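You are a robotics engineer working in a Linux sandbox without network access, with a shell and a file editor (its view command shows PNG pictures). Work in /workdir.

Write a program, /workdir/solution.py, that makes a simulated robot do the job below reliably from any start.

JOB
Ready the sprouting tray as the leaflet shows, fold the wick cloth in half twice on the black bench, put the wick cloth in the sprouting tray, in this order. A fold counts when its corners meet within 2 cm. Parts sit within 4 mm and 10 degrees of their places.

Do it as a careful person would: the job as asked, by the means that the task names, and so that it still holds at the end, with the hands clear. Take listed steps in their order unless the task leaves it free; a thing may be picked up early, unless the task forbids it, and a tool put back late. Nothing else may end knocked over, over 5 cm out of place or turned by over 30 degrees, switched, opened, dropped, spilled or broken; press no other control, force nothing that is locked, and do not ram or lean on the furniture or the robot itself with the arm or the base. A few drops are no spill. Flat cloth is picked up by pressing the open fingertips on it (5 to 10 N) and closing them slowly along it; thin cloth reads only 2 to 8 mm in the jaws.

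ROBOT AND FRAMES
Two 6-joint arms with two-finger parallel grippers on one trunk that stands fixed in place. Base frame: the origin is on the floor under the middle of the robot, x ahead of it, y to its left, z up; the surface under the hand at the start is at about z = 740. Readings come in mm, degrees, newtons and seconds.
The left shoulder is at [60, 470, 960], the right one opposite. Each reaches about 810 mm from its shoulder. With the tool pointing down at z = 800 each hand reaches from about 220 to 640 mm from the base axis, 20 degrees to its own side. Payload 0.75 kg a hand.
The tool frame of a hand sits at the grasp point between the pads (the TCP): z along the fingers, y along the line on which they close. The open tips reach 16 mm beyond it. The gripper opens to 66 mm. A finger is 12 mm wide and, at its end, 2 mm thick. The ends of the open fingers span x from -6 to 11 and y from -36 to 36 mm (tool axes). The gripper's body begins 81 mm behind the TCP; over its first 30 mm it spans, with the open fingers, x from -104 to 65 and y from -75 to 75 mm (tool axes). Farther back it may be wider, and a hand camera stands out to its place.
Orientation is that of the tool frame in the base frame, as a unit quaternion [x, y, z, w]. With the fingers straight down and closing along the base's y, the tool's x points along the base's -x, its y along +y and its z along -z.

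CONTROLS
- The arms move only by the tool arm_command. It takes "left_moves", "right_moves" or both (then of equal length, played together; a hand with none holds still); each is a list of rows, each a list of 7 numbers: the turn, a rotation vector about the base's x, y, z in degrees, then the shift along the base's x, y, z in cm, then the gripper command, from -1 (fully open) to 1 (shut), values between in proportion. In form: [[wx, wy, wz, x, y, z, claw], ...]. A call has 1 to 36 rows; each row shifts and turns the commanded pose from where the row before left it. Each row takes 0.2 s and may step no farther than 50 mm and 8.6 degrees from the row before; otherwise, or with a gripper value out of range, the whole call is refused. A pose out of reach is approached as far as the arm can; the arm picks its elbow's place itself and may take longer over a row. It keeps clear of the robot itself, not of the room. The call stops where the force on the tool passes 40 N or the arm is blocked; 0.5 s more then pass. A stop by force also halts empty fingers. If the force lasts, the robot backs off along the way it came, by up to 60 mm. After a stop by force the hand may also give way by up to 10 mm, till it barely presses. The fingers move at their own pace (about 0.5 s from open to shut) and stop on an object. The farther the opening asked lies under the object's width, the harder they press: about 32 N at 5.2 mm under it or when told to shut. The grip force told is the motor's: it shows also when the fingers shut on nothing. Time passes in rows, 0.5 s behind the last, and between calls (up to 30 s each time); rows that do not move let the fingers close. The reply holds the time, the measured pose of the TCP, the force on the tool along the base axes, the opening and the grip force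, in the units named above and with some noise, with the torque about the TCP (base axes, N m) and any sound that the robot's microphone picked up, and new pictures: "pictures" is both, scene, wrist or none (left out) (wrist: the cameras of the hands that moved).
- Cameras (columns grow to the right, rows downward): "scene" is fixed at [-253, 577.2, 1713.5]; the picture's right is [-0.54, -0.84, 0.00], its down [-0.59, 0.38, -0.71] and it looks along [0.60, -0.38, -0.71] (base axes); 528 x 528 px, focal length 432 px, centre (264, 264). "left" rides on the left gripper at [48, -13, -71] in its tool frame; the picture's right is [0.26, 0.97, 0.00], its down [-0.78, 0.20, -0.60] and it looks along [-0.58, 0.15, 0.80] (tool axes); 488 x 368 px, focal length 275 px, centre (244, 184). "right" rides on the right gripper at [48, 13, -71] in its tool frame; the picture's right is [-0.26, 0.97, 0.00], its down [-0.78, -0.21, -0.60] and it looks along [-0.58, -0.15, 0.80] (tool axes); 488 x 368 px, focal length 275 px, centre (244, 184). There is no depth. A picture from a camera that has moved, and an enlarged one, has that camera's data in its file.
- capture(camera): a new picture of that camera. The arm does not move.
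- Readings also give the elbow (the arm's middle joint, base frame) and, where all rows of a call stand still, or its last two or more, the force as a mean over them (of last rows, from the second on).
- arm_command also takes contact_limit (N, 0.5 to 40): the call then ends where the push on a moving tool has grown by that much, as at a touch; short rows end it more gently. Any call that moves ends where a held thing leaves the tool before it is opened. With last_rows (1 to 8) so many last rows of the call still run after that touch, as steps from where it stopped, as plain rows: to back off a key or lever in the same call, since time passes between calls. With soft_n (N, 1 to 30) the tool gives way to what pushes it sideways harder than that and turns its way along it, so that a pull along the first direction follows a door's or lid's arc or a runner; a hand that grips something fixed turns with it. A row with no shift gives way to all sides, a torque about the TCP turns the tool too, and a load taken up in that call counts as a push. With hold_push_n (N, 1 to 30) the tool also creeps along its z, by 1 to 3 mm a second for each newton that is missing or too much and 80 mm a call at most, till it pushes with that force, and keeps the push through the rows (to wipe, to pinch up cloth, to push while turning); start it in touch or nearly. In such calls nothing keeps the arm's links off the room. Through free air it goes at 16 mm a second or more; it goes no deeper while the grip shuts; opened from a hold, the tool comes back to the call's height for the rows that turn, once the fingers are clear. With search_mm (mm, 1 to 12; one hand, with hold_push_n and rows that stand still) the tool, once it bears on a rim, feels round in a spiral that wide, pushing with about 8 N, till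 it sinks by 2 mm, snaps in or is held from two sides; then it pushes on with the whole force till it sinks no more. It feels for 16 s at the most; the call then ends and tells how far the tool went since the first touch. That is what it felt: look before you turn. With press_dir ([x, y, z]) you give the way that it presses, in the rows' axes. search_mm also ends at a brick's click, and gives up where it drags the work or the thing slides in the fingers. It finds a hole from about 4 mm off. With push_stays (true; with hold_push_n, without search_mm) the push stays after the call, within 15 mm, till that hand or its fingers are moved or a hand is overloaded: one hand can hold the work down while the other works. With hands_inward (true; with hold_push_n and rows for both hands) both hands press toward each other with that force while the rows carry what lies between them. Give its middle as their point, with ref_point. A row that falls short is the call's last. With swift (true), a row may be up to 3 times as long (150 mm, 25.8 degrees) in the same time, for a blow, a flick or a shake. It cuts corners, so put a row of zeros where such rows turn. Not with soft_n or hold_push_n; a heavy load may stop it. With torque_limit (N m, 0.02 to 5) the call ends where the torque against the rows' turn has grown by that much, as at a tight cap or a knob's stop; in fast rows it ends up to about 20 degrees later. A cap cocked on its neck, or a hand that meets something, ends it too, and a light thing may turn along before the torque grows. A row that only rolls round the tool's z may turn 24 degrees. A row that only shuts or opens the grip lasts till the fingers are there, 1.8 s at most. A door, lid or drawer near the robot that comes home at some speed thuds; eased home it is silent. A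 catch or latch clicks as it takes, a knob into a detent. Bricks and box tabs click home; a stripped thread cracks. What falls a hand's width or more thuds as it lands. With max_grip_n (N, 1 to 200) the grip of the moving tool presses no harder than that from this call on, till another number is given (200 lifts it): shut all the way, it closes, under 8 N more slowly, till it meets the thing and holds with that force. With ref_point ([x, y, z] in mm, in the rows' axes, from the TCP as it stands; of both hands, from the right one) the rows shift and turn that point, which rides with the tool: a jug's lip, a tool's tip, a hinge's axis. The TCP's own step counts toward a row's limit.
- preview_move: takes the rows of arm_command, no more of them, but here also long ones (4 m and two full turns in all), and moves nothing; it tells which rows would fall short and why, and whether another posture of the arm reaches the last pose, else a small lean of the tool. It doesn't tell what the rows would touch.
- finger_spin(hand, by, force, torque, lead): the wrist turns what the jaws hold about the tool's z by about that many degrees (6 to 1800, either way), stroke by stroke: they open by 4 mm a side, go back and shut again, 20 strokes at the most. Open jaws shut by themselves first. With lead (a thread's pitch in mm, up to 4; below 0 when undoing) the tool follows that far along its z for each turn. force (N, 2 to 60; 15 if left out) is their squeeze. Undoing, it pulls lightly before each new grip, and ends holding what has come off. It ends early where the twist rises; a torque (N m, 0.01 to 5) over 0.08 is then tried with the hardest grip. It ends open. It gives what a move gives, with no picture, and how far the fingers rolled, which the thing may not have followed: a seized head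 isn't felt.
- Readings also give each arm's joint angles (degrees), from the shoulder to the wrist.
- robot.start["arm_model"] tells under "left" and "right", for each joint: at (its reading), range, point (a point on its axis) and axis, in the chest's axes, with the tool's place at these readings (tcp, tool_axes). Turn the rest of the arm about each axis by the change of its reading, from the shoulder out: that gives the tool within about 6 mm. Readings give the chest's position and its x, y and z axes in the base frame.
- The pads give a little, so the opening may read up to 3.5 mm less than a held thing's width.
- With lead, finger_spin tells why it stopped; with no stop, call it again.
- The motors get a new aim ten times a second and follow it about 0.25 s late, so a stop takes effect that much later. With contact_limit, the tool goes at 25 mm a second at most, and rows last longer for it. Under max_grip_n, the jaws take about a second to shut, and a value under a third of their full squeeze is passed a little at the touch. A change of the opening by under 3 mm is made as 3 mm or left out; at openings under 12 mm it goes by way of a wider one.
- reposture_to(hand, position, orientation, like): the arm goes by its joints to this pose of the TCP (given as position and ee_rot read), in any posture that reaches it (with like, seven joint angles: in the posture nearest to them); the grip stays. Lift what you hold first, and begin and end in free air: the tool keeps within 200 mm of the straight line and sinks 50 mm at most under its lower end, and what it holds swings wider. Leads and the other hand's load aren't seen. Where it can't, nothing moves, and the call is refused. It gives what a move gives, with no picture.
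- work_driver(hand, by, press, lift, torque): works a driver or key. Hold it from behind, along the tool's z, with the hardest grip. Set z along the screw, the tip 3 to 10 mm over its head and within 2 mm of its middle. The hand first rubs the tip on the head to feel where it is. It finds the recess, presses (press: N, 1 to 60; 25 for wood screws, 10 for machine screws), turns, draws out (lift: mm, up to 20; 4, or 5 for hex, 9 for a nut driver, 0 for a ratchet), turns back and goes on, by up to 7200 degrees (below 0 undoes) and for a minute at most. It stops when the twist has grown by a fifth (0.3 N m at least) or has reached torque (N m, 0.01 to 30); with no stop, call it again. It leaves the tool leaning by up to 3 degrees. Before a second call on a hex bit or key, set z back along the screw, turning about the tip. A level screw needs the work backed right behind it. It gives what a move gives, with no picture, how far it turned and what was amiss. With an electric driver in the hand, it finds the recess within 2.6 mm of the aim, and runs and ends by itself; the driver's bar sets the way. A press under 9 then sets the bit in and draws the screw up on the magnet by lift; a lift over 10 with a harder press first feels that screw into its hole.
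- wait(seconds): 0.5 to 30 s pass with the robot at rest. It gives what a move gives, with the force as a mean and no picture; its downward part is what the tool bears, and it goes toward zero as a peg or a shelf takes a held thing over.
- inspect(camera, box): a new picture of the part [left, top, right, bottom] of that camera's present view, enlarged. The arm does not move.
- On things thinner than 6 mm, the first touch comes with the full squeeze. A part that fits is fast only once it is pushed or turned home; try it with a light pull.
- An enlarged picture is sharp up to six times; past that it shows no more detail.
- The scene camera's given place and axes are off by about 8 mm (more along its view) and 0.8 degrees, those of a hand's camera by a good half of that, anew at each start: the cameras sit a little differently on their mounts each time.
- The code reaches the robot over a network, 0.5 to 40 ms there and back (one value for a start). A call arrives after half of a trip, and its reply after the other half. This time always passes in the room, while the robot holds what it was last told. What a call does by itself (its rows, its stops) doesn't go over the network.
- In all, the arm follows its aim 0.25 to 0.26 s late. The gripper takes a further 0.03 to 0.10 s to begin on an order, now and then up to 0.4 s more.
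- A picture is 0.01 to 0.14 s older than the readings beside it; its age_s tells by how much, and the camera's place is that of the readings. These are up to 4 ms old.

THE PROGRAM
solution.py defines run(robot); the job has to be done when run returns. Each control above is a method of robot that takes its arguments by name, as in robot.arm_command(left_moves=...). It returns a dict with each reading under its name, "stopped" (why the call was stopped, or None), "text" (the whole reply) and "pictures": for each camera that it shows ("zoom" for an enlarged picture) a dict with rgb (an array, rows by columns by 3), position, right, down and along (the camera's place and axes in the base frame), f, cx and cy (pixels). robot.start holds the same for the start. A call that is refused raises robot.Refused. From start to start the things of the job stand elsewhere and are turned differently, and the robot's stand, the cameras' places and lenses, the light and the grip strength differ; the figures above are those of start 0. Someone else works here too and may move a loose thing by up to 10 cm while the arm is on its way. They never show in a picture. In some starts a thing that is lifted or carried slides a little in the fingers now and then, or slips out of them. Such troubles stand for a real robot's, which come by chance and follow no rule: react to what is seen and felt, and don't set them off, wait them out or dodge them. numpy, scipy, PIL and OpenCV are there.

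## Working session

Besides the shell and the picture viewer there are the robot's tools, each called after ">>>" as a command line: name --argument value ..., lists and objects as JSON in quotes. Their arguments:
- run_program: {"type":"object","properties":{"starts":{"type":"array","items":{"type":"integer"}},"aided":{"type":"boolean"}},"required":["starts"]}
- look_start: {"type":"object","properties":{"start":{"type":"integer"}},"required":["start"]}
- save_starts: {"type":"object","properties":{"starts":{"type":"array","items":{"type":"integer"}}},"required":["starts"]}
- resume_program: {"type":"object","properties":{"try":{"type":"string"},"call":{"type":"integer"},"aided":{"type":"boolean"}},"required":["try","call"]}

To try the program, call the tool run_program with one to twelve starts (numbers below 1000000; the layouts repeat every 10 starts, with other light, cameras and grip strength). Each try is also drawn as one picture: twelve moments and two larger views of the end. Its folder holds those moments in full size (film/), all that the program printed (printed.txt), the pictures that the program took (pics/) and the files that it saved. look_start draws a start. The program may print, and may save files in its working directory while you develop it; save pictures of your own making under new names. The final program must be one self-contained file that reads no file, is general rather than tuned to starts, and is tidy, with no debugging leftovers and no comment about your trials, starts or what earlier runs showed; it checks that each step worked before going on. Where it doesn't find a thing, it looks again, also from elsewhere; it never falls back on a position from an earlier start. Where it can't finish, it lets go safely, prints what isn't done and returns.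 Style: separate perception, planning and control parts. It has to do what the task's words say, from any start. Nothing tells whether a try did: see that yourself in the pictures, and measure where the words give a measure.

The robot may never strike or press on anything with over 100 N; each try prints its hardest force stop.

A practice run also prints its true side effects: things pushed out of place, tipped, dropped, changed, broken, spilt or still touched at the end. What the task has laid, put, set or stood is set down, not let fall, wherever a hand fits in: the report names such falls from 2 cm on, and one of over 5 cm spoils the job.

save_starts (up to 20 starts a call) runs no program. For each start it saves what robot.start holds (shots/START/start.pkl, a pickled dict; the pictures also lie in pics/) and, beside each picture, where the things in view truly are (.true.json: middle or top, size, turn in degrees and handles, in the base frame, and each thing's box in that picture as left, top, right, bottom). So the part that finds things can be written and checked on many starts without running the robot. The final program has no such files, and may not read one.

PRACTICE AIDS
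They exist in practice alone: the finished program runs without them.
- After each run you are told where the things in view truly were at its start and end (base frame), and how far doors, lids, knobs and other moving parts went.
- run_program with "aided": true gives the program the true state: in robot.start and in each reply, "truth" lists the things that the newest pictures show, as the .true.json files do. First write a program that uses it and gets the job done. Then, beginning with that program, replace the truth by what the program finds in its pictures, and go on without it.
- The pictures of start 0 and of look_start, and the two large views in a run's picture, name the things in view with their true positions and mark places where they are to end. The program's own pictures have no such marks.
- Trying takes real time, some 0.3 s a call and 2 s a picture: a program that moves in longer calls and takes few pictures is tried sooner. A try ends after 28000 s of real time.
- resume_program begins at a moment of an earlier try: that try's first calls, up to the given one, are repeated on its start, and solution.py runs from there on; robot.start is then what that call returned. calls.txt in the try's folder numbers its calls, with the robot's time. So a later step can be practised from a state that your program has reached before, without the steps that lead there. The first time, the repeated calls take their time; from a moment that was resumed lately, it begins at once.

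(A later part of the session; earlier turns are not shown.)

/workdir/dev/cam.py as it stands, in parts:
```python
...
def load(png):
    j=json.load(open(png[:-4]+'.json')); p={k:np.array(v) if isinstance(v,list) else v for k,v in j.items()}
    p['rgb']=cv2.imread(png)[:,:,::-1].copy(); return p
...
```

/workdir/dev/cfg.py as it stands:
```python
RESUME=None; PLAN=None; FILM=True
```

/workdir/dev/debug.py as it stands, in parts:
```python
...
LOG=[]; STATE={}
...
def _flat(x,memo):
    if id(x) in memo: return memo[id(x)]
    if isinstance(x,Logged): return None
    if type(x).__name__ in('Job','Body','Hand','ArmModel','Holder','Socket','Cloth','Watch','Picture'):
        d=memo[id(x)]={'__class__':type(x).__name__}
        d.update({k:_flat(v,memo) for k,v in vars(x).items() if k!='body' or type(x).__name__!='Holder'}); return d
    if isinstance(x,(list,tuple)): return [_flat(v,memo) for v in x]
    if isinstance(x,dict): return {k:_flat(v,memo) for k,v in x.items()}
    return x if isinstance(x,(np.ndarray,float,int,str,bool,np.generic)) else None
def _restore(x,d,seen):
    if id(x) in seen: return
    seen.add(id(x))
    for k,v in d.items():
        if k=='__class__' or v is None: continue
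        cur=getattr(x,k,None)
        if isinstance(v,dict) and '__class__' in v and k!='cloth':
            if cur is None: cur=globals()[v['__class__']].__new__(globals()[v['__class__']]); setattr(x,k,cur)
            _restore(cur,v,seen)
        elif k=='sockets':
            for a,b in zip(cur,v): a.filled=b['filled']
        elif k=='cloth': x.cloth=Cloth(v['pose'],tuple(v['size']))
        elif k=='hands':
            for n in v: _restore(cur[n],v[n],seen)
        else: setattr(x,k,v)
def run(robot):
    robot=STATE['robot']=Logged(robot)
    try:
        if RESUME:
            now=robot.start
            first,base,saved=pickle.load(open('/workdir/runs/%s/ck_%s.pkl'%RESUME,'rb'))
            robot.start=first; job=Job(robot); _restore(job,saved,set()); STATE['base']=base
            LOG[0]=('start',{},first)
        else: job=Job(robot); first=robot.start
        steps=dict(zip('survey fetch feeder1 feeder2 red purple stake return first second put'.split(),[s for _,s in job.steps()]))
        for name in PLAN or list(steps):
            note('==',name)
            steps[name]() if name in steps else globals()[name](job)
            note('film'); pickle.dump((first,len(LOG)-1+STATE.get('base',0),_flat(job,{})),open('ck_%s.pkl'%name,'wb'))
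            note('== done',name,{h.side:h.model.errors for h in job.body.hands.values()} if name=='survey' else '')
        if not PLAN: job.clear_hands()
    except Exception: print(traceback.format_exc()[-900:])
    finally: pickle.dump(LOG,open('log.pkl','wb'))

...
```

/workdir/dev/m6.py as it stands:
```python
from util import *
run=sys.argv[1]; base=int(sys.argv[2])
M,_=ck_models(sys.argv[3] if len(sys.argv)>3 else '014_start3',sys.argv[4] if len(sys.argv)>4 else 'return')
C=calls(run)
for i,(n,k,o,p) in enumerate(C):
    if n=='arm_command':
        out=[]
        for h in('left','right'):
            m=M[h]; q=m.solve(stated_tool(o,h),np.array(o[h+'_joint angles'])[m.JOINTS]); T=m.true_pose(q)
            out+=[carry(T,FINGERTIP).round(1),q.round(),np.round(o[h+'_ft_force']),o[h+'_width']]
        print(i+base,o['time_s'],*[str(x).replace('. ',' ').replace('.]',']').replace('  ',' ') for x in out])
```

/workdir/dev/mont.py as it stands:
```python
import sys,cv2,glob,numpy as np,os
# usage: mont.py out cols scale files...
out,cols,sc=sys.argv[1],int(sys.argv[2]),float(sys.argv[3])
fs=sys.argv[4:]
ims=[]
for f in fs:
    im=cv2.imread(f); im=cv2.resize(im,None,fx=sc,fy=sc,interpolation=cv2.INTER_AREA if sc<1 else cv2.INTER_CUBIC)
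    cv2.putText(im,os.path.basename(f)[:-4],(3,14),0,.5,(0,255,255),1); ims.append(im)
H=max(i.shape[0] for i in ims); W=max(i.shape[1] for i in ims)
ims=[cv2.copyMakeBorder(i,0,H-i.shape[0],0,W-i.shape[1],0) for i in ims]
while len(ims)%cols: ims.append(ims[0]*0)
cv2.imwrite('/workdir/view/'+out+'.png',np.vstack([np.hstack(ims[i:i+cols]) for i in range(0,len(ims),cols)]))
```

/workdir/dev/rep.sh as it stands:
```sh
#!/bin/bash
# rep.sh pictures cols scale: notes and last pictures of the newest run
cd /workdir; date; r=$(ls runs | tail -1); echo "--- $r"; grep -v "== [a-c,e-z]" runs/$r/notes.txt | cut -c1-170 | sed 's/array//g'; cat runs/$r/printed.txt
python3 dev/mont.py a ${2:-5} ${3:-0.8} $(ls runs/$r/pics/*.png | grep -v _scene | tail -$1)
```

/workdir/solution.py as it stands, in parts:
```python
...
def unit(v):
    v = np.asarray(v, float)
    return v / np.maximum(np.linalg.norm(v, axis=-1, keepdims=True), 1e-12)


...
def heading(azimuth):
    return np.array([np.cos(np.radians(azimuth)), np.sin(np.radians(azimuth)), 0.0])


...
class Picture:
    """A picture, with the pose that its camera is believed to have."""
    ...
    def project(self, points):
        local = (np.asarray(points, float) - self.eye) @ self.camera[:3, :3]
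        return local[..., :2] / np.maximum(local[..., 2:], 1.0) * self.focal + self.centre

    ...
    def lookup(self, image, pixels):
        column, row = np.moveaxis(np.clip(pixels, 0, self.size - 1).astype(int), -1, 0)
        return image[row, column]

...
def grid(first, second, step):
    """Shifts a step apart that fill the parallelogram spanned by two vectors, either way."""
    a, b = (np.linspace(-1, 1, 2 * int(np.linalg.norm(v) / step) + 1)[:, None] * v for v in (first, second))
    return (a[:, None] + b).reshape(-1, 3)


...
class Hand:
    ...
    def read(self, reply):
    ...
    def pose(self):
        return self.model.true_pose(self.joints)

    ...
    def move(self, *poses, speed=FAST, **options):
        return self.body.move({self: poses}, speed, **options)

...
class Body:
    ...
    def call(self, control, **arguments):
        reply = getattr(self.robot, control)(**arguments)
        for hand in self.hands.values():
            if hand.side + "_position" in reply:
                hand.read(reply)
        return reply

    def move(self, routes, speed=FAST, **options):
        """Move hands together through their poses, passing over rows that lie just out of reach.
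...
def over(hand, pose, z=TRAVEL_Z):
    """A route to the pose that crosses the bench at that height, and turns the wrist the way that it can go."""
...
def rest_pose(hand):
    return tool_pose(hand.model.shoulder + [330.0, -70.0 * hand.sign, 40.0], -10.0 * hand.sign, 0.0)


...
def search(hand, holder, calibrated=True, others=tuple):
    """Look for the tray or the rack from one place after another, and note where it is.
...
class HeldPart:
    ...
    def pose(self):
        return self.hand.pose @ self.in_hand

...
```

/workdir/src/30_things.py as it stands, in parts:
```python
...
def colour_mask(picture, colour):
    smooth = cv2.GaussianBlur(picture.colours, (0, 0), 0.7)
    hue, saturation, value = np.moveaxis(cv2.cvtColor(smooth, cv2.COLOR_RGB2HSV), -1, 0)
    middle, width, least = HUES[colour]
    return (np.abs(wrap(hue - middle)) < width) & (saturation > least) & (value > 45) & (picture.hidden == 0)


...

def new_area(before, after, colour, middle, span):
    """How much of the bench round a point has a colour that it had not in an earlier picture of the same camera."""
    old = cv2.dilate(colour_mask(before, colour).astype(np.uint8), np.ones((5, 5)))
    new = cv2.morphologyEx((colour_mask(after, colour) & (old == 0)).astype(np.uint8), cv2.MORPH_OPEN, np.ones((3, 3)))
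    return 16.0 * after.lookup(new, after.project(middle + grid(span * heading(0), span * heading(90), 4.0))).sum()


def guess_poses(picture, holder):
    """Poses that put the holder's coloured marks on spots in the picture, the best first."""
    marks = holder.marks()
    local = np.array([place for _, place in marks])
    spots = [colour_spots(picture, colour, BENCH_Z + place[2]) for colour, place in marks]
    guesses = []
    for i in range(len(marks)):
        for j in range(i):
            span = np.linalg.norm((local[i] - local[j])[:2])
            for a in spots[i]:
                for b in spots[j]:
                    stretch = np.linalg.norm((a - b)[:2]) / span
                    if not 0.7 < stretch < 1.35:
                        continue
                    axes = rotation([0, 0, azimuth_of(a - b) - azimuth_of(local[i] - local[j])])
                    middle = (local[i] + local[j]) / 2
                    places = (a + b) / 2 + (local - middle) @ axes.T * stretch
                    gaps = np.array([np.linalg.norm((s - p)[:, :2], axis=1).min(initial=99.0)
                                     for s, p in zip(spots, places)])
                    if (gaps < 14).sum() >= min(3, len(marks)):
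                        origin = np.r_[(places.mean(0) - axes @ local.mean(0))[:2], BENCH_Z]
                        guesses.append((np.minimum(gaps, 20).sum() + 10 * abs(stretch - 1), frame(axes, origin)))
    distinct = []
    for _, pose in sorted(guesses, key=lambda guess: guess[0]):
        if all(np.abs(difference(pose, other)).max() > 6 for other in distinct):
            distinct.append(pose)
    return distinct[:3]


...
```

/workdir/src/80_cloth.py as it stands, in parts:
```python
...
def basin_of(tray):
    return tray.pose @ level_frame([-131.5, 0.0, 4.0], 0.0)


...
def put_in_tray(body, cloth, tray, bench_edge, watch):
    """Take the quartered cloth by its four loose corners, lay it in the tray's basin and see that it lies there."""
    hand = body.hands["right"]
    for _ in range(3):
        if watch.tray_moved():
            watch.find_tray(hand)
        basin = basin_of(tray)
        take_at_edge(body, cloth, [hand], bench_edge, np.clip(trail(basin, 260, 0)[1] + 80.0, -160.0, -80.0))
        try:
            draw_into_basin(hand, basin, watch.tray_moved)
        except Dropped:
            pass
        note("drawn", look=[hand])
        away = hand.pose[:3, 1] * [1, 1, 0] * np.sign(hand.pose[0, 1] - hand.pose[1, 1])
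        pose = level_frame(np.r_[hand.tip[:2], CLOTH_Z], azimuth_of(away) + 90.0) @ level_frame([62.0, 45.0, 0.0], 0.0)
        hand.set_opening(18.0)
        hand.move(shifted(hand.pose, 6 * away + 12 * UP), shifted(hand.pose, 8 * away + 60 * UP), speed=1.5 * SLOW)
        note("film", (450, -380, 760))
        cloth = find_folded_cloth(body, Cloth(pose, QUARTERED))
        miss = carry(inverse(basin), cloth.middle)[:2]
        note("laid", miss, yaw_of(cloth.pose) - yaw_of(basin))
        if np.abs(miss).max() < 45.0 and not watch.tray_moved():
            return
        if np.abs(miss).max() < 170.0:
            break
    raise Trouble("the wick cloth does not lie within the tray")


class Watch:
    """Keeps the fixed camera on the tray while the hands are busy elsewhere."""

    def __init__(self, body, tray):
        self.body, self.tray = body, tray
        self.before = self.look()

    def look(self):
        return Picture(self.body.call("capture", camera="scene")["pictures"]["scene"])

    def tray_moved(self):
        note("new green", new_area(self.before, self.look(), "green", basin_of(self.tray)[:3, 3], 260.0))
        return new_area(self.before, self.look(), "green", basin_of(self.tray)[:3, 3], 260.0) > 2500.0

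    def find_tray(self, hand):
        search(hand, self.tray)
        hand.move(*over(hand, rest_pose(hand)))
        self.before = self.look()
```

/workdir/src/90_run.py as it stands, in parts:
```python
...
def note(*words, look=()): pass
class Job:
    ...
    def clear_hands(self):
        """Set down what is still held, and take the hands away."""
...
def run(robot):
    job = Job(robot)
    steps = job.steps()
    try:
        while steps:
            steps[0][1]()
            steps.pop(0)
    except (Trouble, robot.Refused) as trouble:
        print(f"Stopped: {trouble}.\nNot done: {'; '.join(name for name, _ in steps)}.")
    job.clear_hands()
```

```bash
cd /workdir && python3 - <<'E'
p='/workdir/src/80_cloth.py'; s=open(p).read()
s=s.replace("away = hand.pose[:3, 1] * [1, 1, 0] * np.sign(hand.pose[0, 1] - hand.pose[1, 1])","away = -unit(hand.pose[:3, 1] * [1, 1, 0])")
a=s.index('class Watch')
s=s[:a]+'''class Watch:
    """Keeps the fixed camera on the tray while the hands are busy elsewhere."""

    def __init__(self, body, tray):
        self.body, self.tray = body, tray
        self.seen = np.uint8(0)
        self.alarm = False
        self.reset()

    def reset(self):
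        self.tray_moved()
        self.alarm = False

    def tray_moved(self):
        """Whether the tray's green has shown up, since the last reset, where it had not been."""
        picture = Picture(self.body.call("capture", camera="scene")["pictures"]["scene"])
        green = colour_mask(picture, "green").astype(np.uint8)
        note("new green", covered_area(picture, green > self.seen, basin_of(self.tray)[:3, 3], 210.0))
        self.alarm |= covered_area(picture, green > self.seen, basin_of(self.tray)[:3, 3], 210.0) > 2000.0
        self.seen = self.seen | cv2.dilate(green, np.ones((5, 5)))
        return self.alarm

    def find_tray(self, hand):
        search(hand, self.tray)
        hand.move(*over(hand, rest_pose(hand)))
        self.reset()


'''
open(p,'w').write(s)
p='/workdir/src/30_things.py'; s=open(p).read()
a=s.index('def new_area'); b=s.index('def guess_poses')
s=s[:a]+'''def covered_area(picture, mask, middle, span):
    """How much of a level square round a point is covered by the solid portions of a mask."""
    solid = cv2.morphologyEx(mask.astype(np.uint8), cv2.MORPH_OPEN, np.ones((3, 3)))
    return 16.0 * picture.lookup(solid, picture.project(middle + grid(span * heading(0), span * heading(90), 4.0))).sum()


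'''+s[b:]
open(p,'w').write(s)
p='/workdir/dev/debug.py'; s=open(p).read()
s=s.replace(",'Watch','Picture')",",'Watch')")
s=s.replace("        if k=='__class__' or v is None: continue\n","        if k=='__class__' or v is None: continue\n        if k=='watch':\n            w=x.watch=Watch.__new__(Watch); w.body,w.tray,w.seen,w.alarm=x.body,x.tray,v['seen'],False; continue\n")
s=s.replace("            LOG[0]=('start',{},first)\n","            LOG[0]=('start',{},first)\n            if job.watch is None and job.bench_edge: job.watch=Watch(job.body,job.tray)\n")
open(p,'w').write(s)
p='/workdir/src/90_run.py'; s=open(p).read()
s=s.replace('''steps)}.")
    job.clear_hands()''','''steps)}.")
    finally:
        job.clear_hands()''')
open(p,'w').write(s)
E
dev/build.sh dev/debug.py dev/cfg.py; cat > dev/undef.py <<'E'
import ast,sys,builtins
src=open(sys.argv[1]).read(); t=ast.parse(src)
defined=set(dir(builtins))
for n in ast.walk(t):
    if isinstance(n,(ast.FunctionDef,ast.ClassDef)): defined.add(n.name)
    elif isinstance(n,ast.Name) and isinstance(n.ctx,ast.Store): defined.add(n.id)
    elif isinstance(n,ast.arg): defined.add(n.arg)
    elif isinstance(n,ast.alias): defined.add((n.asname or n.name).split('.')[0])
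    elif isinstance(n,ast.ExceptHandler) and n.name: defined.add(n.name)
used={n.id for n in ast.walk(t) if isinstance(n,ast.Name) and isinstance(n.ctx,ast.Load)}|{n.attr for n in ast.walk(t) if isinstance(n,ast.Attribute)}
print('undefined',{n.id for n in ast.walk(t) if isinstance(n,ast.Name) and isinstance(n.ctx,ast.Load)}-defined)
top=[n.name for n in ast.walk(t) if isinstance(n,(ast.FunctionDef,ast.ClassDef))]+[x.id for n in t.body if isinstance(n,ast.Assign) for x in ast.walk(n) if isinstance(x,ast.Name) and isinstance(x.ctx,ast.Store)]
print('unused',[n for n in top if n not in used and not n.startswith('__')])
E
python3 dev/undef.py solution.py; cd dev; python3 - <<'E'
from util import *
import json
for st in range(10):
    T=json.load(open(f'/workdir/shots/{st}/pics/000_scene.true.json'))['things']
    g=lambda n:[x for x in T if x['name']==n and 'centre' in x][0]
    print(st,'tray',g('sprouting tray')['centre'][:2],g('sprouting tray')['yaw']+90,'stake',g('name stake')['centre'][:2],g('name stake')['yaw']+90,g('wick cloth')['corners'])
E
```

```text
undefined {'QUEUE', 'Q0'}
unused ['run', 'truth', 'run', 'queued']
0 tray [499.0, -375.0] 7.0 stake [559.0, 219.0] 2.0 [[325.0, 97.0, 741.0], [333.0, -206.0, 741.0], [637.0, -203.0, 741.0], [629.0, 99.0, 741.0]]
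1 tray [538.0, -418.0] 17.0 stake [636.0, 251.0] -1.0 [[325.0, 97.0, 741.0], [333.0, -206.0, 741.0], [637.0, -203.0, 741.0], [629.0, 99.0, 741.0]]
2 tray [506.0, -405.0] -11.0 stake [511.0, 222.0] -1.0 [[325.0, 97.0, 741.0], [333.0, -206.0, 741.0], [637.0, -203.0, 741.0], [629.0, 99.0, 741.0]]
3 tray [488.0, -394.0] 3.0 stake [571.0, 244.0] -15.0 [[325.0, 97.0, 741.0], [333.0, -206.0, 741.0], [637.0, -203.0, 741.0], [629.0, 99.0, 741.0]]
4 tray [512.0, -419.0] -1.0 stake [524.0, 230.0] -5.0 [[325.0, 97.0, 741.0], [333.0, -206.0, 741.0], [637.0, -203.0, 741.0], [629.0, 99.0, 741.0]]
5 tray [540.0, -443.0] 20.0 stake [602.0, 260.0] 17.0 [[325.0, 97.0, 741.0], [333.0, -205.0, 741.0], [637.0, -203.0, 741.0], [629.0, 100.0, 741.0]]
6 tray [531.0, -383.0] 11.0 stake [565.0, 238.0] 8.0 [[325.0, 147.0, 741.0], [333.0, -156.0, 741.0], [637.0, -153.0, 741.0], [629.0, 149.0, 741.0]]
7 tray [566.0, -389.0] 5.0 stake [602.0, 262.0] 3.0 [[325.0, 97.0, 741.0], [333.0, -206.0, 741.0], [637.0, -203.0, 741.0], [629.0, 99.0, 741.0]]
8 tray [460.0, -405.0] 12.0 stake [628.0, 247.0] 12.0 [[325.0, 97.0, 741.0], [333.0, -206.0, 741.0], [637.0, -203.0, 741.0], [629.0, 99.0, 741.0]]
9 tray [493.0, -405.0] 21.0 stake [615.0, 228.0] -15.0 [[325.0, 97.0, 741.0], [333.0, -206.0, 741.0], [637.0, -203.0, 741.0], [629.0, 99.0, 741.0]]
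```

>>> run_program --starts '[17]' --aided true

```text
start 17: the program ran to its end; ended at 430 s after 277 calls; force stops 0; side effects: none; picture: runs/062_start17/film.png
truly, at the start (base frame, mm): sprouting tray middle [566.0, -389.0, 753.0], turned -85.0 degrees; drip feeder middle [697.0, 267.0, 789.0], turned -87.0 degrees; dial thermometer middle [506.0, 256.0, 769.0], turned -87.0 degrees; name stake middle [602.0, 262.0, 774.0], turned -87.0 degrees; moisture meter middle [554.0, 259.0, 769.0], turned -87.0 degrees; drip feeder middle [650.0, 264.0, 789.0], turned -87.0 degrees; wick cloth middle [486.0, -56.0, 740.0], its own corners [[325.0, 97.0, 741.0], [333.0, -206.0, 741.0], [637.0, -203.0, 741.0], [629.0, 99.0, 741.0]], 100% lying open; black bench top [615.0, -95.0, 740.0], turned -90.0 degrees; sprouting tray top [544.0, -391.0, 744.0], turned -85.0 degrees
truly, at the end (base frame, mm): sprouting tray middle [565.0, -390.0, 753.0], turned -84.0 degrees; drip feeder middle [666.0, -287.0, 789.0], turned -83.0 degrees; dial thermometer middle [670.0, -333.0, 769.0], turned -82.0 degrees; name stake middle [675.0, -378.0, 774.0], turned -85.0 degrees; moisture meter middle [679.0, -424.0, 769.0], turned -80.0 degrees; drip feeder middle [684.0, -470.0, 789.0], turned -96.0 degrees; wick cloth middle [545.0, -404.0, 750.0], its own corners [[622.0, -451.0, 746.0], [613.0, -452.0, 756.0], [626.0, -466.0, 756.0], [621.0, -463.0, 745.0]], 28% lying open; black bench top [615.0, -95.0, 740.0], turned -90.0 degrees; sprouting tray top [544.0, -392.0, 744.0], turned -84.0 degrees; socket block middle [601.0, 263.0, 753.0], turned -87.0 degrees; leaflet middle [829.0, -257.0, 873.0], turned -89.0 degrees
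```

```bash
cd /workdir && dev/rep.sh 28 7 0.6 | grep -v "  down\|  locate.*\] [0-9]* 0\.[89]"
```

```text
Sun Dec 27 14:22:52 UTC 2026
--- 062_start17
[2 4s]    TRUE [[325,97,741],[333,-206,741],[637,-203,741],[629,99,741]] top 742 open 1.00 spread 433
[19 22s] calibrated left 6 [ 0.  -0.2  0.1 -0.2 -0.9  1.7  0.3 -0.1] 1.68 [604.7 263.  740. ]
[19 22s] calibrated right 6 [-0.  -0.3  0.2  1.7 -1.1 -0.1 -0.   0.4] 3.92 [ 675.6 -372.3  740. ]
[20 22s] == done survey {'left': ([ 0. , -0.2,  0.1, -0.2, -0.9,  1.7,  0.3, -0.1]), 'right': ([-0. , -0.3,  0.2,  1.7, -1.1, -0.1, -0. ,  0.4])}
[29 34s] rack gripped 47.50 [-1.4 -0.4  0.3  0.   0.2  0. ]
[30 36s] rack [ 2.3  0.6 -2.1  0.2 -0.2 -0. ] [ 0.3 -1.2 -9.6] 47.50
[31 41s] rack [ 5.2  5.7  7.1  0.9 -1.8 -0.2] [-7.9 15.6 -1.4] 47.50
[32 43s] rack [ 1.3 -0.7 -0.7 -0.4 -0.3 -0.1] [-8.4 15.7 -1.8] 47.50
[33 44s] rack [-1.6 -0.7  0.5 -0.2  0.7  0.4] [-5.5 12.6  4.6] 47.70
[36 47s]    TRUE [[324,97,741],[334,-205,741],[637,-201,741],[628,100,741]] top 742 open 1.00 spread 432
[40 55s] == done fetch 
[45 62s] drip feeder at [-1.1  0.4  0.   0.1 -0.1  0.3]
[46 64s] drip feeder gripped 30.60 [ 0.6  0.4  0.2 -0.2 -0.5  0.3]
[48 66s]    TRUE [[324,97,741],[333,-205,741],[637,-201,741],[628,100,741]] top 742 open 1.00 spread 432
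[48 66s]   held (([ 0.7,  0.2,  1.6, -0.4, -1.4, -0.1]), 57, 0.64)
[50 72s]   held (([ 0.1, -0.1, -0.7,  0. ,  0.1,  0. ]), 76, 0.85)
[52 74s]   held (([-0.3, -0.1,  0.2, -0.2,  0.1, -0. ]), 76, 0.86)
[57 78s] hover [-0.5 -0.1 -2.1 -0.5 -0.3  0.2]
[65 87s] seated (([ 0.1, -0.1,  0.4, -0. , -0.3, -0. ]), 87, 0.89)
[66 87s] == done feeder1 
[72 97s] drip feeder at [ 0.9 -0.2 -0.2 -0.   0.1  0. ]
[73 99s] drip feeder gripped 30.40 [ 1.3  1.4 -0.   0.5 -0.1  0.1]
[75 101s]   held (([ 1.4,  1.3,  0.3,  0.1, -1. , -0.3]), 69, 0.73)
[77 106s]   held (([-0.6,  0.2,  1.1,  0.1, -0.9, -0.1]), 68, 0.75)
[79 109s]   held (([-0.4, -0.2,  0.3, -0.2, -0. , -0. ]), 72, 0.78)
[82 113s] hover [-0.6 -0.7  0.  -0.4  0.3 -0. ]
[89 122s] seated (([ 0.1,  0.1,  0.3,  0.1, -0.3, -0. ]), 89, 0.91)
[90 122s] == done feeder2 
[92 126s]   locate socket block [ 0.1 -2.1 -0.2  0.  -0.5 -0.5] 269 0.79
[94 127s]   locate socket block [-0.3  0.8 -0.7  0.1  0.6  0.2] 177 0.68
[95 132s] dial thermometer at [-0.6 -0.1 -1.2 -0.   0.2  0. ]
[96 134s] dial thermometer gripped 28.40 [ 0.6  0.6 -0.5  0.3 -0.  -0.2]
[98 136s]   held (([ 2.9,  1.7, -0.6,  0. , -0.7,  0. ]), 56, 0.79)
[100 141s]   held (([ 0.1,  0.4,  0.1,  0.4, -0. , -0. ]), 66, 0.93)
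[102 143s]   held (([ 0.4,  0.2, -0.2, -0. , -0. , -0. ]), 59, 0.83)
[105 146s] hover [ 0.3 -0.1 -1.9 -0.3 -0.1  0.2]
[112 154s] seated (([ 0.3,  0.2, -0.7,  0.2, -0.2,  0. ]), 71, 0.86)
[113 154s] == done red 
[120 163s] moisture meter at [-0.1 -0.8 -2.7  0.6 -0.3  0.3]
[121 165s] moisture meter gripped 27.30 [-0.5 -0.3 -3.4  0.8 -0.2  0.3]
[123 168s]   held (([ 1.3,  0.1,  1.1,  2. , -2. ,  0. ]), 53, 0.82)
[125 172s]   held (([-0.1,  0.3,  0.2, -0.1, -0.3,  0. ]), 50, 0.77)
[127 175s]   held (([ 0.4,  0. , -0.2,  0.7, -0. , -0. ]), 52, 0.8)
[129 177s] hover [ 0.5  0.7  1.6  1.  -0.2  0.1]
[135 184s]   locate sprouting tray [-2.6 -0.3  0.1 -0.   0.1 -0.2] 211 0.74
[135 184s] seated (([ 0.4, -0.4, -1.3,  0.1, -0.2, -0. ]), 69, 0.84)
[136 184s] == done purple 
[141 192s] name stake at [ 0.6  1.3  0.4 -0.   0.2 -0.5]
[142 195s] name stake gripped 29.00 [ 2.9  2.5  0.7  0.3 -0.   0.2]
[144 197s]    TRUE [[322,95,741],[333,-206,741],[637,-201,741],[626,100,741]] top 742 open 1.00 spread 432
[144 197s]   held (([ 2.9, -1.2, -1.5, -3.7,  0.1, -0.1]), 53, 0.91)
[146 201s]   held (([-1.4,  2.3,  1.5,  3.4,  0.6, -0.4]), 43, 0.77)
[148 204s]   held (([-0.8, -0. ,  0.8, -0.4, -0.6,  0.3]), 45, 0.8)
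[148 204s]   locate sprouting tray [ 0.5 -0.2 -0.2 -0.3  0.2 -0.3] 182 0.70
[149 209s] hover [-0.7  0.4  1.2  0.  -0.2  0.3]
[155 216s]   locate sprouting tray [-1.5 -0.3  0.7  0.3  0.1  0.4] 257 0.68
[155 216s] seated (([ 0.5,  0.3, -0.8, -0.3,  0.2, -0.5]), 34, 0.92)
[156 216s] == done stake 
[158 227s] new green 63840.00
[160 230s]   locate socket block [ 2.2 -2.   1.4 -0.2 -0.3  0.1] 62 1.00
[164 236s] rack gripped 47.70 [-0.5  1.1  1.9 -0.2 -0.2 -0. ]
[165 237s] rack [ 3.7  0.3 -1.7  0.7 -0.9 -0.1] [ 0.8 -0.6 -8.7] 47.70
[166 243s] rack [-5.3 -2.9  6.2 -1.4  0.7 -0.2] [-10.6   4.5  -1. ] 47.70
[167 244s] rack [ 2.  -1.5  2.  -0.4 -0.3 -0.2] [-9.6  3.7 -0.8] 47.70
[168 246s] rack [-1.1 -0.   0.  -0.1  0.3 -0.1] [ 3.8 -1.2  8.4] 47.70
[171 250s]    TRUE [[323,95,741],[333,-206,741],[637,-201,741],[627,100,741]] top 742 open 1.00 spread 432
[172 250s] == done return 
[174 254s] bench edge 270.00
[177 258s] cloth [482.8 -52.8 741.5] 2.00 1.00
[177 258s]   corner [325.6  93.8 741.5] [323.1  96.3 741.5]
[177 258s]   corner [629.4 104.4 741.5] [629.7 102.7 741.5]
[177 258s]   hem [476.5  94.2 741.5]
[177 258s]   corner [ 336.2 -210.   741.5] [ 331.  -203.   741.5]
[177 258s]   corner [ 640.  -199.4  741.5] [ 635.3 -196.4  741.5]
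[177 258s]   hem [ 483.3 -205.4  741.5]
[180 262s] in place 1.00
[187 276s] pinched (([ 0.3,  0.3, -1.3]), 4.6) (([-1.9,  0.1, -1. ]), 2.0)
[189 286s] moved [ 3.5 -1.3 -5.4  0.2  2.6 -0.7] [ 4.4  3.   0.4 -2.8 -0.   0.1]
[190 286s]    TRUE [[559,-60,756],[259,-33,766],[252,-62,763],[552,-67,764]] top 914 open 0.14 spread 307
[191 289s] moved [-0.   0.8  1.5 -0.3  2.8  0.2] [ 4.  -4.5 -6.  -3.4 -0.2 -0.1]
[192 289s]    TRUE [[547,-11,741],[245,3,734],[243,-19,735],[544,-15,741]] top 766 open 0.51 spread 304
[196 295s]    TRUE [[547,-10,741],[246,2,732],[243,-21,734],[544,-14,741]] top 766 open 0.53 spread 304
[197 295s] halved [392.2  55.  741.5] 2.00 0.91
[198 295s] == done first 
[200 303s]   overhang left [245.3 113.1 741.5] 269.00 [287.  105.  741.5] 23.65
[201 303s]   overhang right [240.4 -22.1 741.5] 264.50 [282.5 -18.6 741.5] 24.05
[202 303s]    text: left hand would fall short: row 1 (row 1: the arm would meet the robot's body; short by 14.0 mm and 1.0 degrees; no clear posture reaches the last pos
[203 303s]   lean 42.00 0.00
[204 303s]    text: right hand would fall short: row 1 (row 1: the arm would meet the robot's body; short by 19.0 mm and 1.0 degrees; no clear posture reaches the last po
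[205 303s]    text: right hand would fall short: row 1 (row 1: the arm would meet the robot's body; short by 9.0 mm and 0.0 degrees; no clear posture reaches the last pos
[206 303s]    text: right hand would fall short: row 1 (row 1: the arm would meet the robot's body; short by 9.0 mm and 1.0 degrees; no clear posture reaches the last pos
[207 303s]    text: right hand would fall short: row 1 (row 1: the arm would meet the robot's body; short by 5.0 mm and 1.0 degrees; no clear posture reaches the last pos
[207 303s]   lean 26.00 0.00
[210 310s]    TRUE [[547,-10,741],[246,2,733],[243,-21,734],[544,-14,741]] top 766 open 0.53 spread 304
[211 310s] at [-8.8  3.2 -2.6] [-2.3 -1.8 -1.3]
[213 316s]    TRUE [[541,-14,741],[253,15,722],[244,0,748],[537,-19,741]] top 776 open 0.51 spread 297
[214 316s] closed (([-0.6, -3. , -0.5]), 2.9) (([ 0. ,  0.1, -1.7]), 1.3)
[216 328s] moved [-1.5 -1.2 -8.5  2.5  0.7 -0.9] [-1.7  1.3 -6.9 -2.6  0.5  0.5]
[217 328s]    TRUE [[536,-16,741],[439,20,811],[476,10,848],[532,-20,741]] top 874 open 0.27 spread 103
[218 328s]   far corner [539.2 115.2 741.5] None
[218 328s]   corner [539.2 115.2 741.5] None
[218 328s]   far corner [534.3  -8.4 741.5] [533.9 -15.  741.5]
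[219 332s] moved [-3.3 -0.7 -8.7  2.7  0.9 -0.7] [-1.7  1.6 -8.4 -2.5  0.7  0.5]
[220 332s]    TRUE [[536,-16,741],[487,9,758],[524,-4,764],[532,-20,741]] top 791 open 0.27 spread 55
[221 332s] landed (([523.6,  76.4, 756.3]), ([527.2,  76.7, 765.6])) (([515.3,   7.3, 752.3]), ([517.2,   6.1, 761.3]))
[225 341s]    text: right hand out of reach, approached as far as the arm can: row 14 (row 14: the arm is stretched; short by 3.0 mm and 7.0 degrees)
[226 343s]    text: right hand out of reach, approached as far as the arm can: row 6 (row 6: the arm is stretched; short by 3.0 mm and 7.0 degrees)
[227 347s]    text: right hand out of reach, approached as far as the arm can: row 17 (row 17: the arm is stretched; short by 3.0 mm and 7.0 degrees)
[229 349s]    TRUE [[533,-27,741],[503,-1,747],[528,-25,743],[529,-31,741]] top 777 open 0.26 spread 40
[229 349s] folded [463.6  50.4 741.5] 86.19 0.72
[229 349s]   corner [531.6 -27.3 741.5] [531.  -26.8 741.5]
[230 349s] == done second 
[231 349s] new green 0.00
[234 355s] pressed [-0.   1.2  2.1  0.3 -0.6  0.6] [-3.4 -0.8  8.3]
[236 366s] slid [-1.4 -4.9  0.1 -2.4  0.3  1.1] [ 4.7  6.2 -5.7]
[240 372s]    TRUE [[288,-173,741],[305,-162,743],[286,-172,744],[283,-171,741]] top 771 open 0.27 spread 24
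[240 372s]   overhang right [ 266.6 -173.8  741.5] 266.00 [ 284.  -171.8  741.5] -0.62
[243 377s] pressed [ 0.1 -0.5 -0.9 -0.2 -0.1  0.3] [-3.7 -5.3  5.5]
[244 379s] slid [ 2.4 -1.5 -0.1 -0.   0.  -0.1] [ 5.7  4.6 -0.7]
[245 380s] slid [ 0.3 -1.5  0.1  0.   0.1 -0.2] [ 5.5  5.7 -1.6]
[249 386s]    TRUE [[262,-174,741],[281,-166,743],[262,-176,743],[257,-171,741]] top 771 open 0.27 spread 25
[249 386s]   overhang right [ 259.3 -173.8  741.5] 266.50 [ 284.5 -168.3  741.5] 7.20
[252 392s] pressed [ 2.7  3.8 -0.4  0.5 -0.3 -0.1] [ 0.2 -0.2  3. ]
[253 393s] slid [ 2.6 -1.8 -0.7  0.1 -0.3 -0.2] [5.  5.1 1.2]
[254 394s] slid [-2.3 -0.4 -0.6 -0.2 -0.1 -0.1] [ 1.3 -1.8  0. ]
[258 400s]    TRUE [[246,-174,733],[263,-167,745],[244,-176,736],[240,-170,733]] top 771 open 0.27 spread 23
[258 400s]   overhang right [ 238.2 -178.   741.5] 266.00 [ 284.  -164.5  741.5] 27.81
[259 400s]    text: right hand would fall short: row 1 (row 1: the arm would meet the robot's body; short by 15.0 mm and 1.0 degrees; no clear posture reaches the last po
[260 400s]   lean 42.00 0.00
[263 405s]    TRUE [[246,-174,733],[263,-167,745],[244,-176,737],[240,-170,733]] top 771 open 0.27 spread 23
[263 405s] at [-11.7  -2.9  -2.1]
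[265 407s]    TRUE [[248,-158,754],[255,-161,763],[242,-162,764],[248,-151,748]] top 771 open 0.23 spread 13
[265 407s] closed (([-1.3,  0.4, -1.6]), 2.4)
[266 413s] moved [-1.1  1.4 -4.1  0.5  2.3  0.1]
[267 413s]    TRUE [[426,-277,807],[431,-267,817],[426,-284,818],[421,-275,800]] top 818 open 0.22 spread 18
[267 413s] new green 0.00
[268 418s] moved [-1.2  5.3 -1.7  0.6  2.7  0.8]
[269 418s]    TRUE [[584,-456,777],[580,-448,784],[581,-464,785],[583,-457,766]] top 788 open 0.25 spread 16
[269 418s] drawn
[272 427s]    TRUE [[622,-451,746],[613,-452,756],[626,-466,756],[621,-463,745]] top 771 open 0.28 spread 19
[274 428s] folded [ 552.7 -392.3  741.5] 97.78 0.70
[274 428s]   corner [ 634.9 -454.8  741.5] [ 631.1 -455.6  741.5]
[274 428s] laid [ 3.  -6.8] 91.66
[275 428s] new green 0.00
[276 428s] == done put 
```

```bash
cd /workdir; ls runs | tail -2; ls -l --time-style=full-iso runs/062_start17/pics | awk '{print $7,$9}' | grep png | cut -c1-8,19- | awk 'NR%12==0' | tr '\n' ';'; python3 dev/mont.py a 7 0.6 $(ls runs/062_start17/pics/*.png | grep -v _scene | tail -35)
```

```text
061_start3
062_start17
00:00:00 018_left.png;00:00:00 057_zoom.png;00:00:00 110_right.png;00:00:00 159_zoom.png;00:00:00 200_left.png;00:00:00 232_left.png;00:00:00 266_scene.png;
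```

View /workdir/view/a.png

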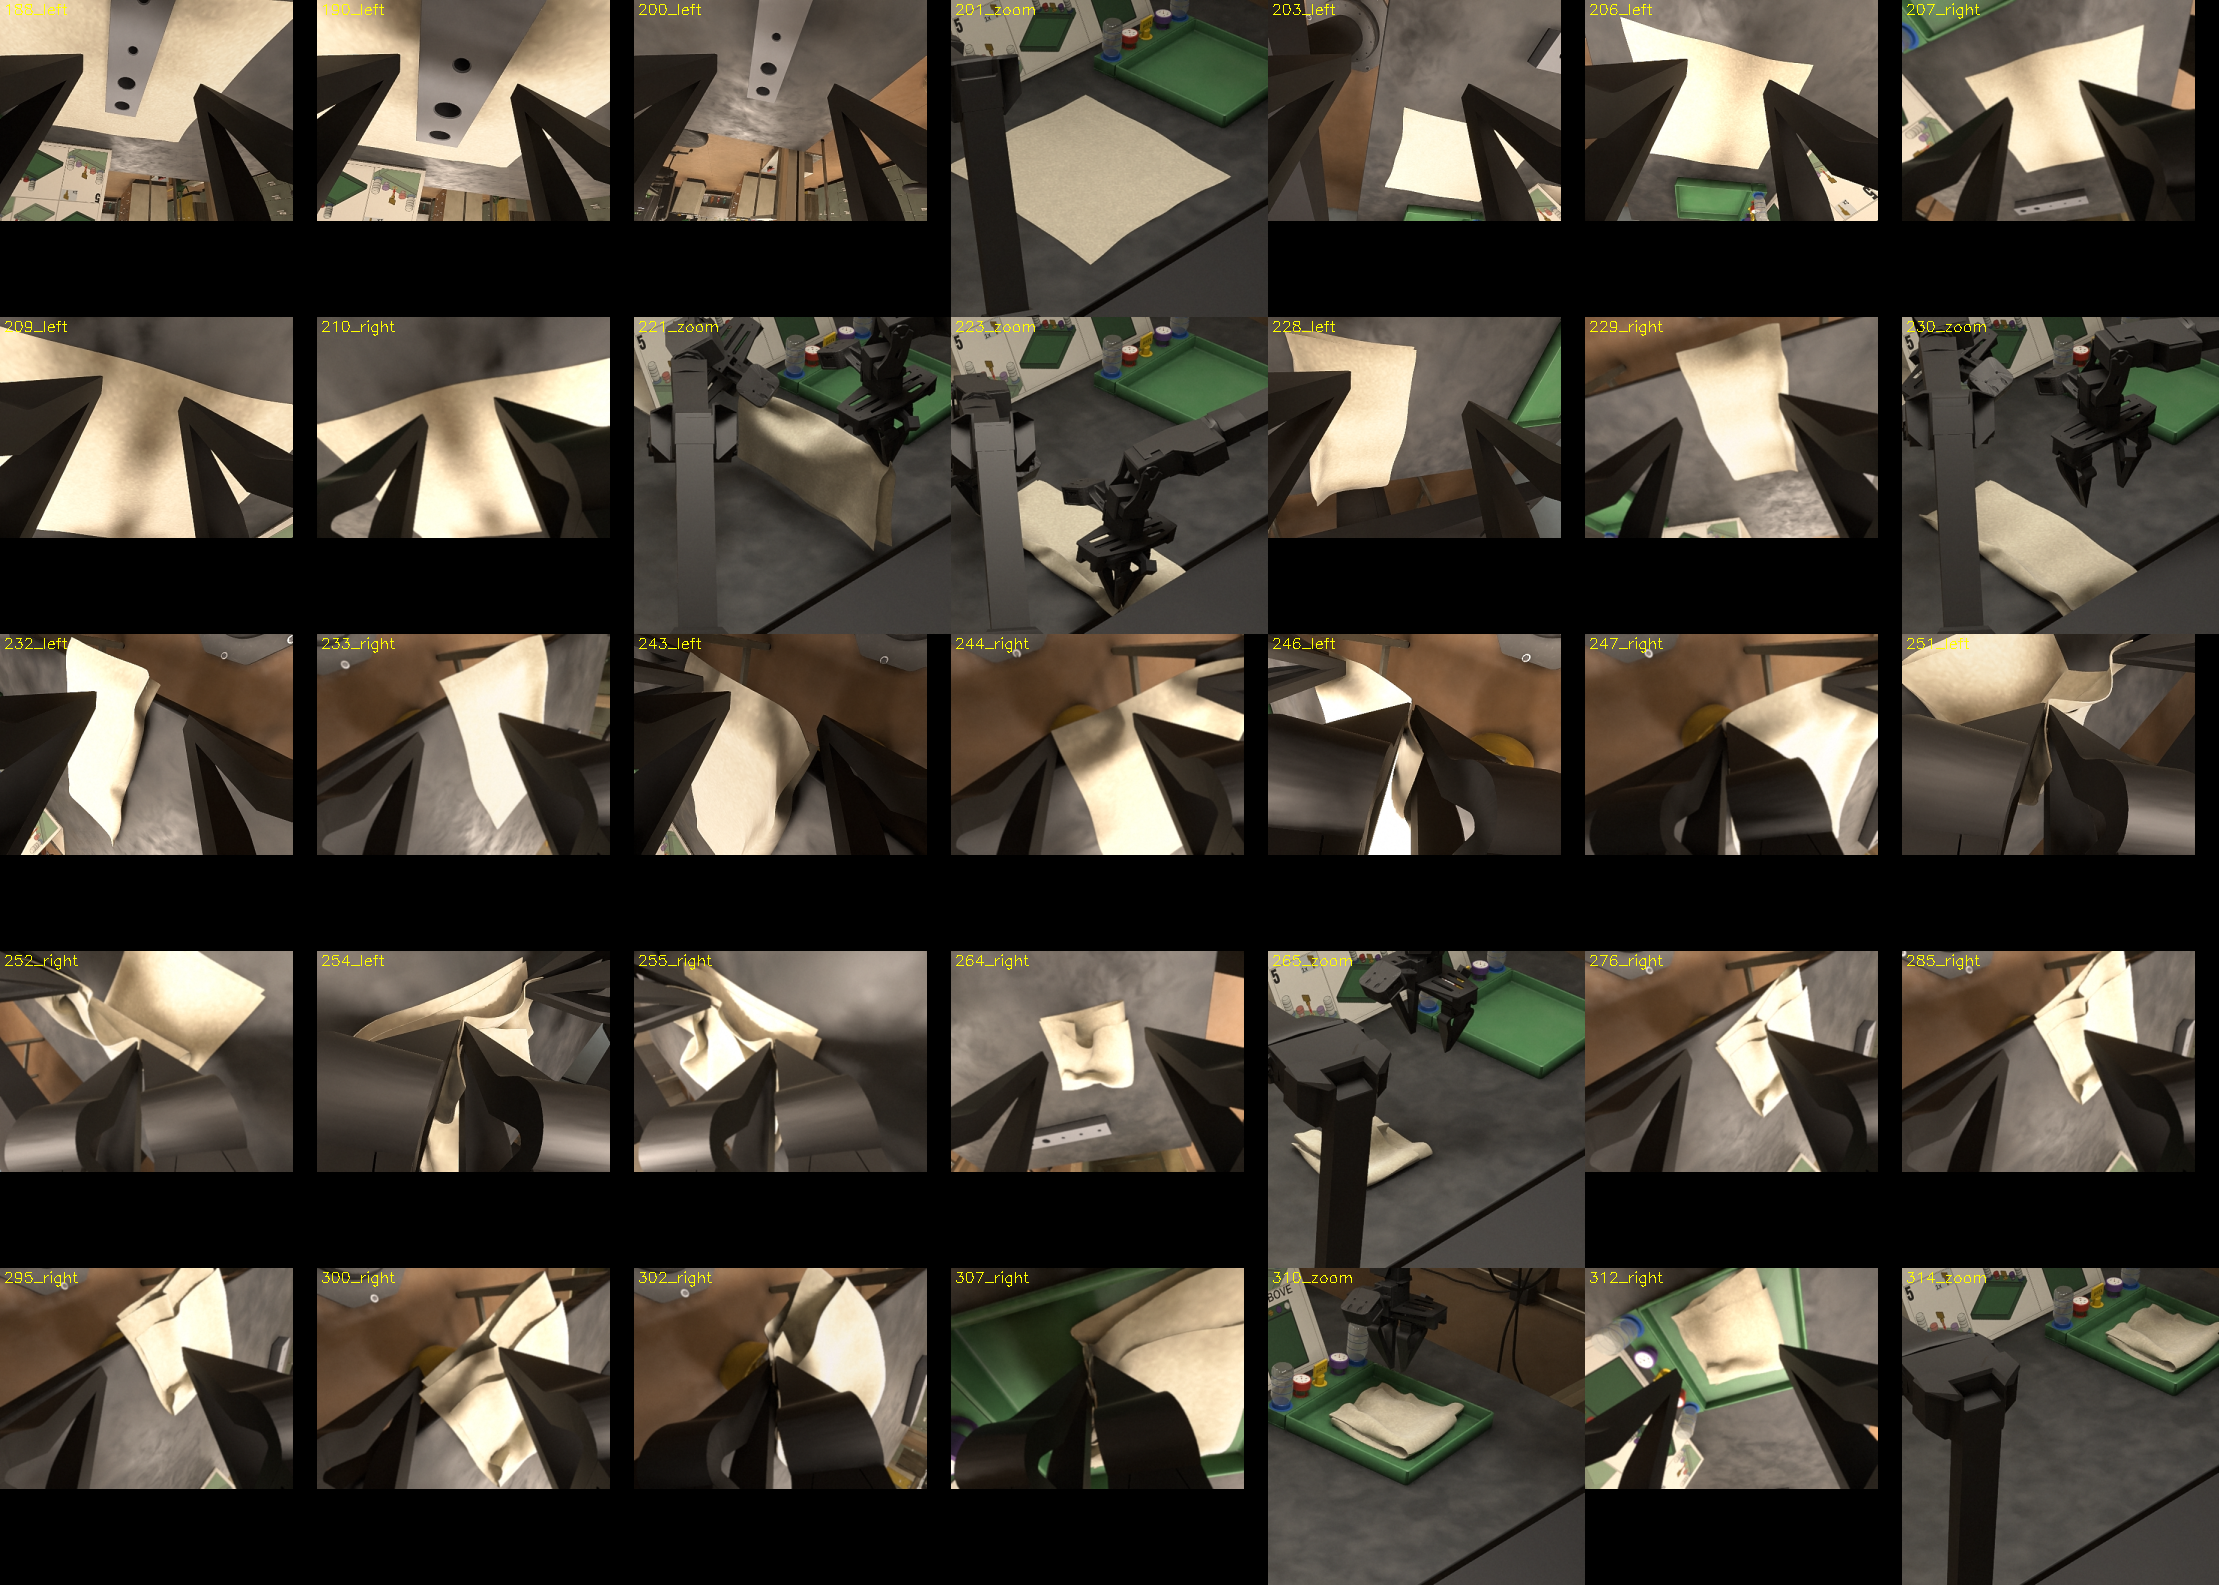

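```bash
cd /workdir/dev && python3 m6.py 062_start17 0 062_start17 survey | awk '$1>=178 && $1<=195'; python3 m6.py 062_start17 0 062_start17 survey | awk '$1>=231 && $1<=256' | sed 's/^\([0-9]* [0-9.]*\) \[[^]]*\] \[[^]]*\] \[[^]]*\] [0-9.]*/\1/'; python3 m6.py 061_start3 193 | awk '$1>=227 && $1<=236'| sed 's/^\([0-9]* [0-9.]*\) \[[^]]*\] \[[^]]*\] \[[^]]*\] [0-9.]*/\1/'; cd ..; python3 dev/mont.py a 3 1.2 runs/062_start17/pics/22[13]_*.png runs/062_start17/pics/230_*.png runs/062_start17/pics/26[45]_*.png runs/062_start17/pics/276_*.png
```

```text
178 262.1 [472.9 87.2 772.2] [ 43 55 53  0 73 -48] [-10 10  2] 45.8 [ 484.8 -199.2 775.4] [ 33 42 78 -1 60 -59] [-3 -1 2] 45.8
181 264.1 [475.4 83.3 753.6] [ 43 58 52  0 71 -48] [-10  9  3] 45.8 [ 481 -194.7 753 ] [ 34 45 78 -2 58 -57] [-5 -4 3] 45.8
182 264.8 [479.2 83.7 753.6] [ 43 58 51 -0 71 -48] [-1 0 1] 45.8 [ 481 -194.6 752.7] [ 34 45 78 -2 58 -57] [-5 -5 2] 45.8
183 265.6 [476.2 85.1 754.2] [ 43 58 51  0 72 -48] [-4 4 0] 45.8 [ 481 -194.5 752.6] [ 34 45 78 -2 58 -57] [-5 -3 3] 45.8
184 266.5 [476.2 85.3 754.1] [ 43 58 51  0 72 -48] [-4 4 1] 45.8 [ 482.7 -194.4 751.1] [ 34 45 78 -2 58 -57] [-2 -1 2] 45.8
185 267.6 [476.6 84.9 743.2] [ 43 59 51  0 71 -48] [-7 6 2] 45.8 [ 480.6 -194.8 743.9] [ 34 46 78 -2 57 -57] [-8 -4 3] 45.8
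186 268.6 [476.9 84.8 741.2] [ 43 59 51  0 71 -48] [ 6 -5 11] 45.8 [ 480.6 -195.1 741.6] [ 33 46 78 -2 57 -57] [-5 -2 8] 46.0
187 275.6 [477.1 84.7 741.3] [ 43 59 51 -0 70 -47] [-2 2 10] 4.6 [ 481.1 -195.3 741.5] [ 33 46 78 -2 57 -57] [-1 0 9] 2.0
188 283.7 [536.9  1.2 896 ] [ 39  54  36  21  67 -141] [-13 10 -1] 1.5 [268.9 -26 901.8] [65 32 71 -3 80 59] [-5 -9 -1] 1.8
189 285.5 [541.9 -51.4 890.8] [ 40  59  33  32  57 -152] [-11  9  0] 1.5 [263.5 -47.8 896.9] [65 28 78 -3 77 65] [ 5 10 -0] 1.8
191 289.4 [529.8 118.7 750.9] [ 36  63  43  4  75 -147] [ 9 -7 -2] 1.8 [254.7 112.6 743.3] [70 64 41 1 67 70] [-1 -3 3] 1.8
193 291.1 [531 117.9 751.8] [ 36  63  43  4  75 -147] [ 6 -6 -1] 23.5 [253.6 111.4 742.5] [70 65 41 1 68 70] [-4 -8 0] 23.8
194 293.6 [532.4 119.8 817.5] [ 35  62  31  6  90 -147] [ 5 -4 -3] 23.5 [258 108.7 802.2] [70 65 29 -0 83 70] [ 2 4 -4] 23.8
195 295.4 [541.3 51.6 891.2] [ 37  52  39  14  74 -147] [ 8 -6 -0] 66.0 [260.9 55.4 895.5] [69 49 42 -2 90 69] [ 5 14 -1] 65.8
232 351.9 [482  31.5 782.1] [ 43 57 56 32 46 -62] [-0 0 4] 46.0
233 354.2 [482.6 34.1 747.1] [ 43 62 53 34 44 -65] [-10 -8  5] 46.0
234 355.2 [482.9 33.9 746.7] [ 43 62 53 34 45 -66] [-3 -1 8] 46.0
235 363.1 [333.8 -88.9 745.1] [55 38 94 -4 44 40] [ 5 7 -5] 46.0
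236 365.5 [ 298.8 -113.6 746.8] [56 36 98 -3 49 56] [ 5 6 -6] 46.0
237 366.4 [ 295.7 -121.8 747.7] [57 36 98 -4 52 57] [-0 -1 -3] 46.0
238 368.4 [ 296.8 -123.9 782.5] [57 32 96 -5 58 57] [ 1 0 -5] 46.0
239 371.6 [ 260.7 -187.4 795.4] [ 35 15 142 93 33 -52] [0 2 4] 51.9
241 374.4 [ 319.7 -123  773 ] [53 32 98 -2 51 52] [-0 -1 3] 46.0
242 376.4 [ 322.9 -120.1 745.7] [53 36 98 -2 47 53] [-4 -6 3] 46.0
243 377.4 [ 322.7 -120.4 743.6] [53 36 98 -2 47 53] [-4 -5 6] 46.0
244 378.7 [ 300.5 -121.8 743.5] [ 55 34 102 -2 45 55] [ 6 5 -1] 46.0
245 379.7 [ 298.4 -121.9 743.7] [ 55 34 102 -2 45 55] [ 6 6 -2] 46.0
246 380.7 [ 298.1 -122.1 743.7] [ 55 34 102 -2 45 55] [ 5 6 -2] 46.0
247 382.6 [ 298.2 -122  773.1] [ 55 30 102 -2 49 56] [-0 -0 -5] 46.0
248 385.7 [ 259.9 -199.7 793.5] [ 33 14 144 93 34 -54] [1 2 3] 51.9
250 388.6 [ 311.2 -120.8 774.7] [54 32 99 -2 51 53] [-1 -3 2] 46.0
251 390.8 [ 317.4 -113.1 746 ] [54 36 97 -1 47 54] [-5 -6 3] 46.0
252 391.7 [ 318.1 -112.3 744 ] [54 36 97 -2 47 54] [ 0 -0 3] 46.0
253 392.9 [ 303.9 -114.1 743.4] [ 55 35 100 -2 46 56] [5 5 1] 46.0
254 394.1 [ 299 -112.7 743.4] [ 56 35 100 -2 46 56] [ 1 -2 0] 46.0
255 395.0 [ 299 -112.2 743.5] [ 56 35 100 -2 46 56] [ 3 3 -1] 46.0
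256 397.0 [ 298.7 -111.7 772.8] [56 32 99 -2 50 56] [ 0 -1 -5] 46.0
227 336.8 [489  30.1 775.3] [ 44 56 58 28 40 -55] [-1 -2 2] 45.6
228 339.0 [490.8 39.1 746.9] [ 44 61 55 30 39 -57] [-9 -9 4] 45.6
229 339.9 [490.7 39 746.5] [ 44 61 54 30 39 -58] [-3 -2 8] 45.6
231 347.9 [317.6 -96.9 747.4] [56 37 95 -4 47 46] [ 4 5 -4] 45.6
232 349.4 [ 299.9 -111.4 748.4] [56 36 98 -2 50 53] [ 5 5 -3] 45.6
234 350.4 [ 297 -119.5 750.3] [57 35 98 -4 52 53] [ 2 1 -4] 45.6
235 352.4 [ 298.7 -119.2 786.2] [57 32 96 -5 58 53] [ 1 -0 -6] 45.6
236 355.4 [ 257.7 -190.5 794.8] [ 35 14 143 95 33 -57] [-1 2 3] 51.6
```

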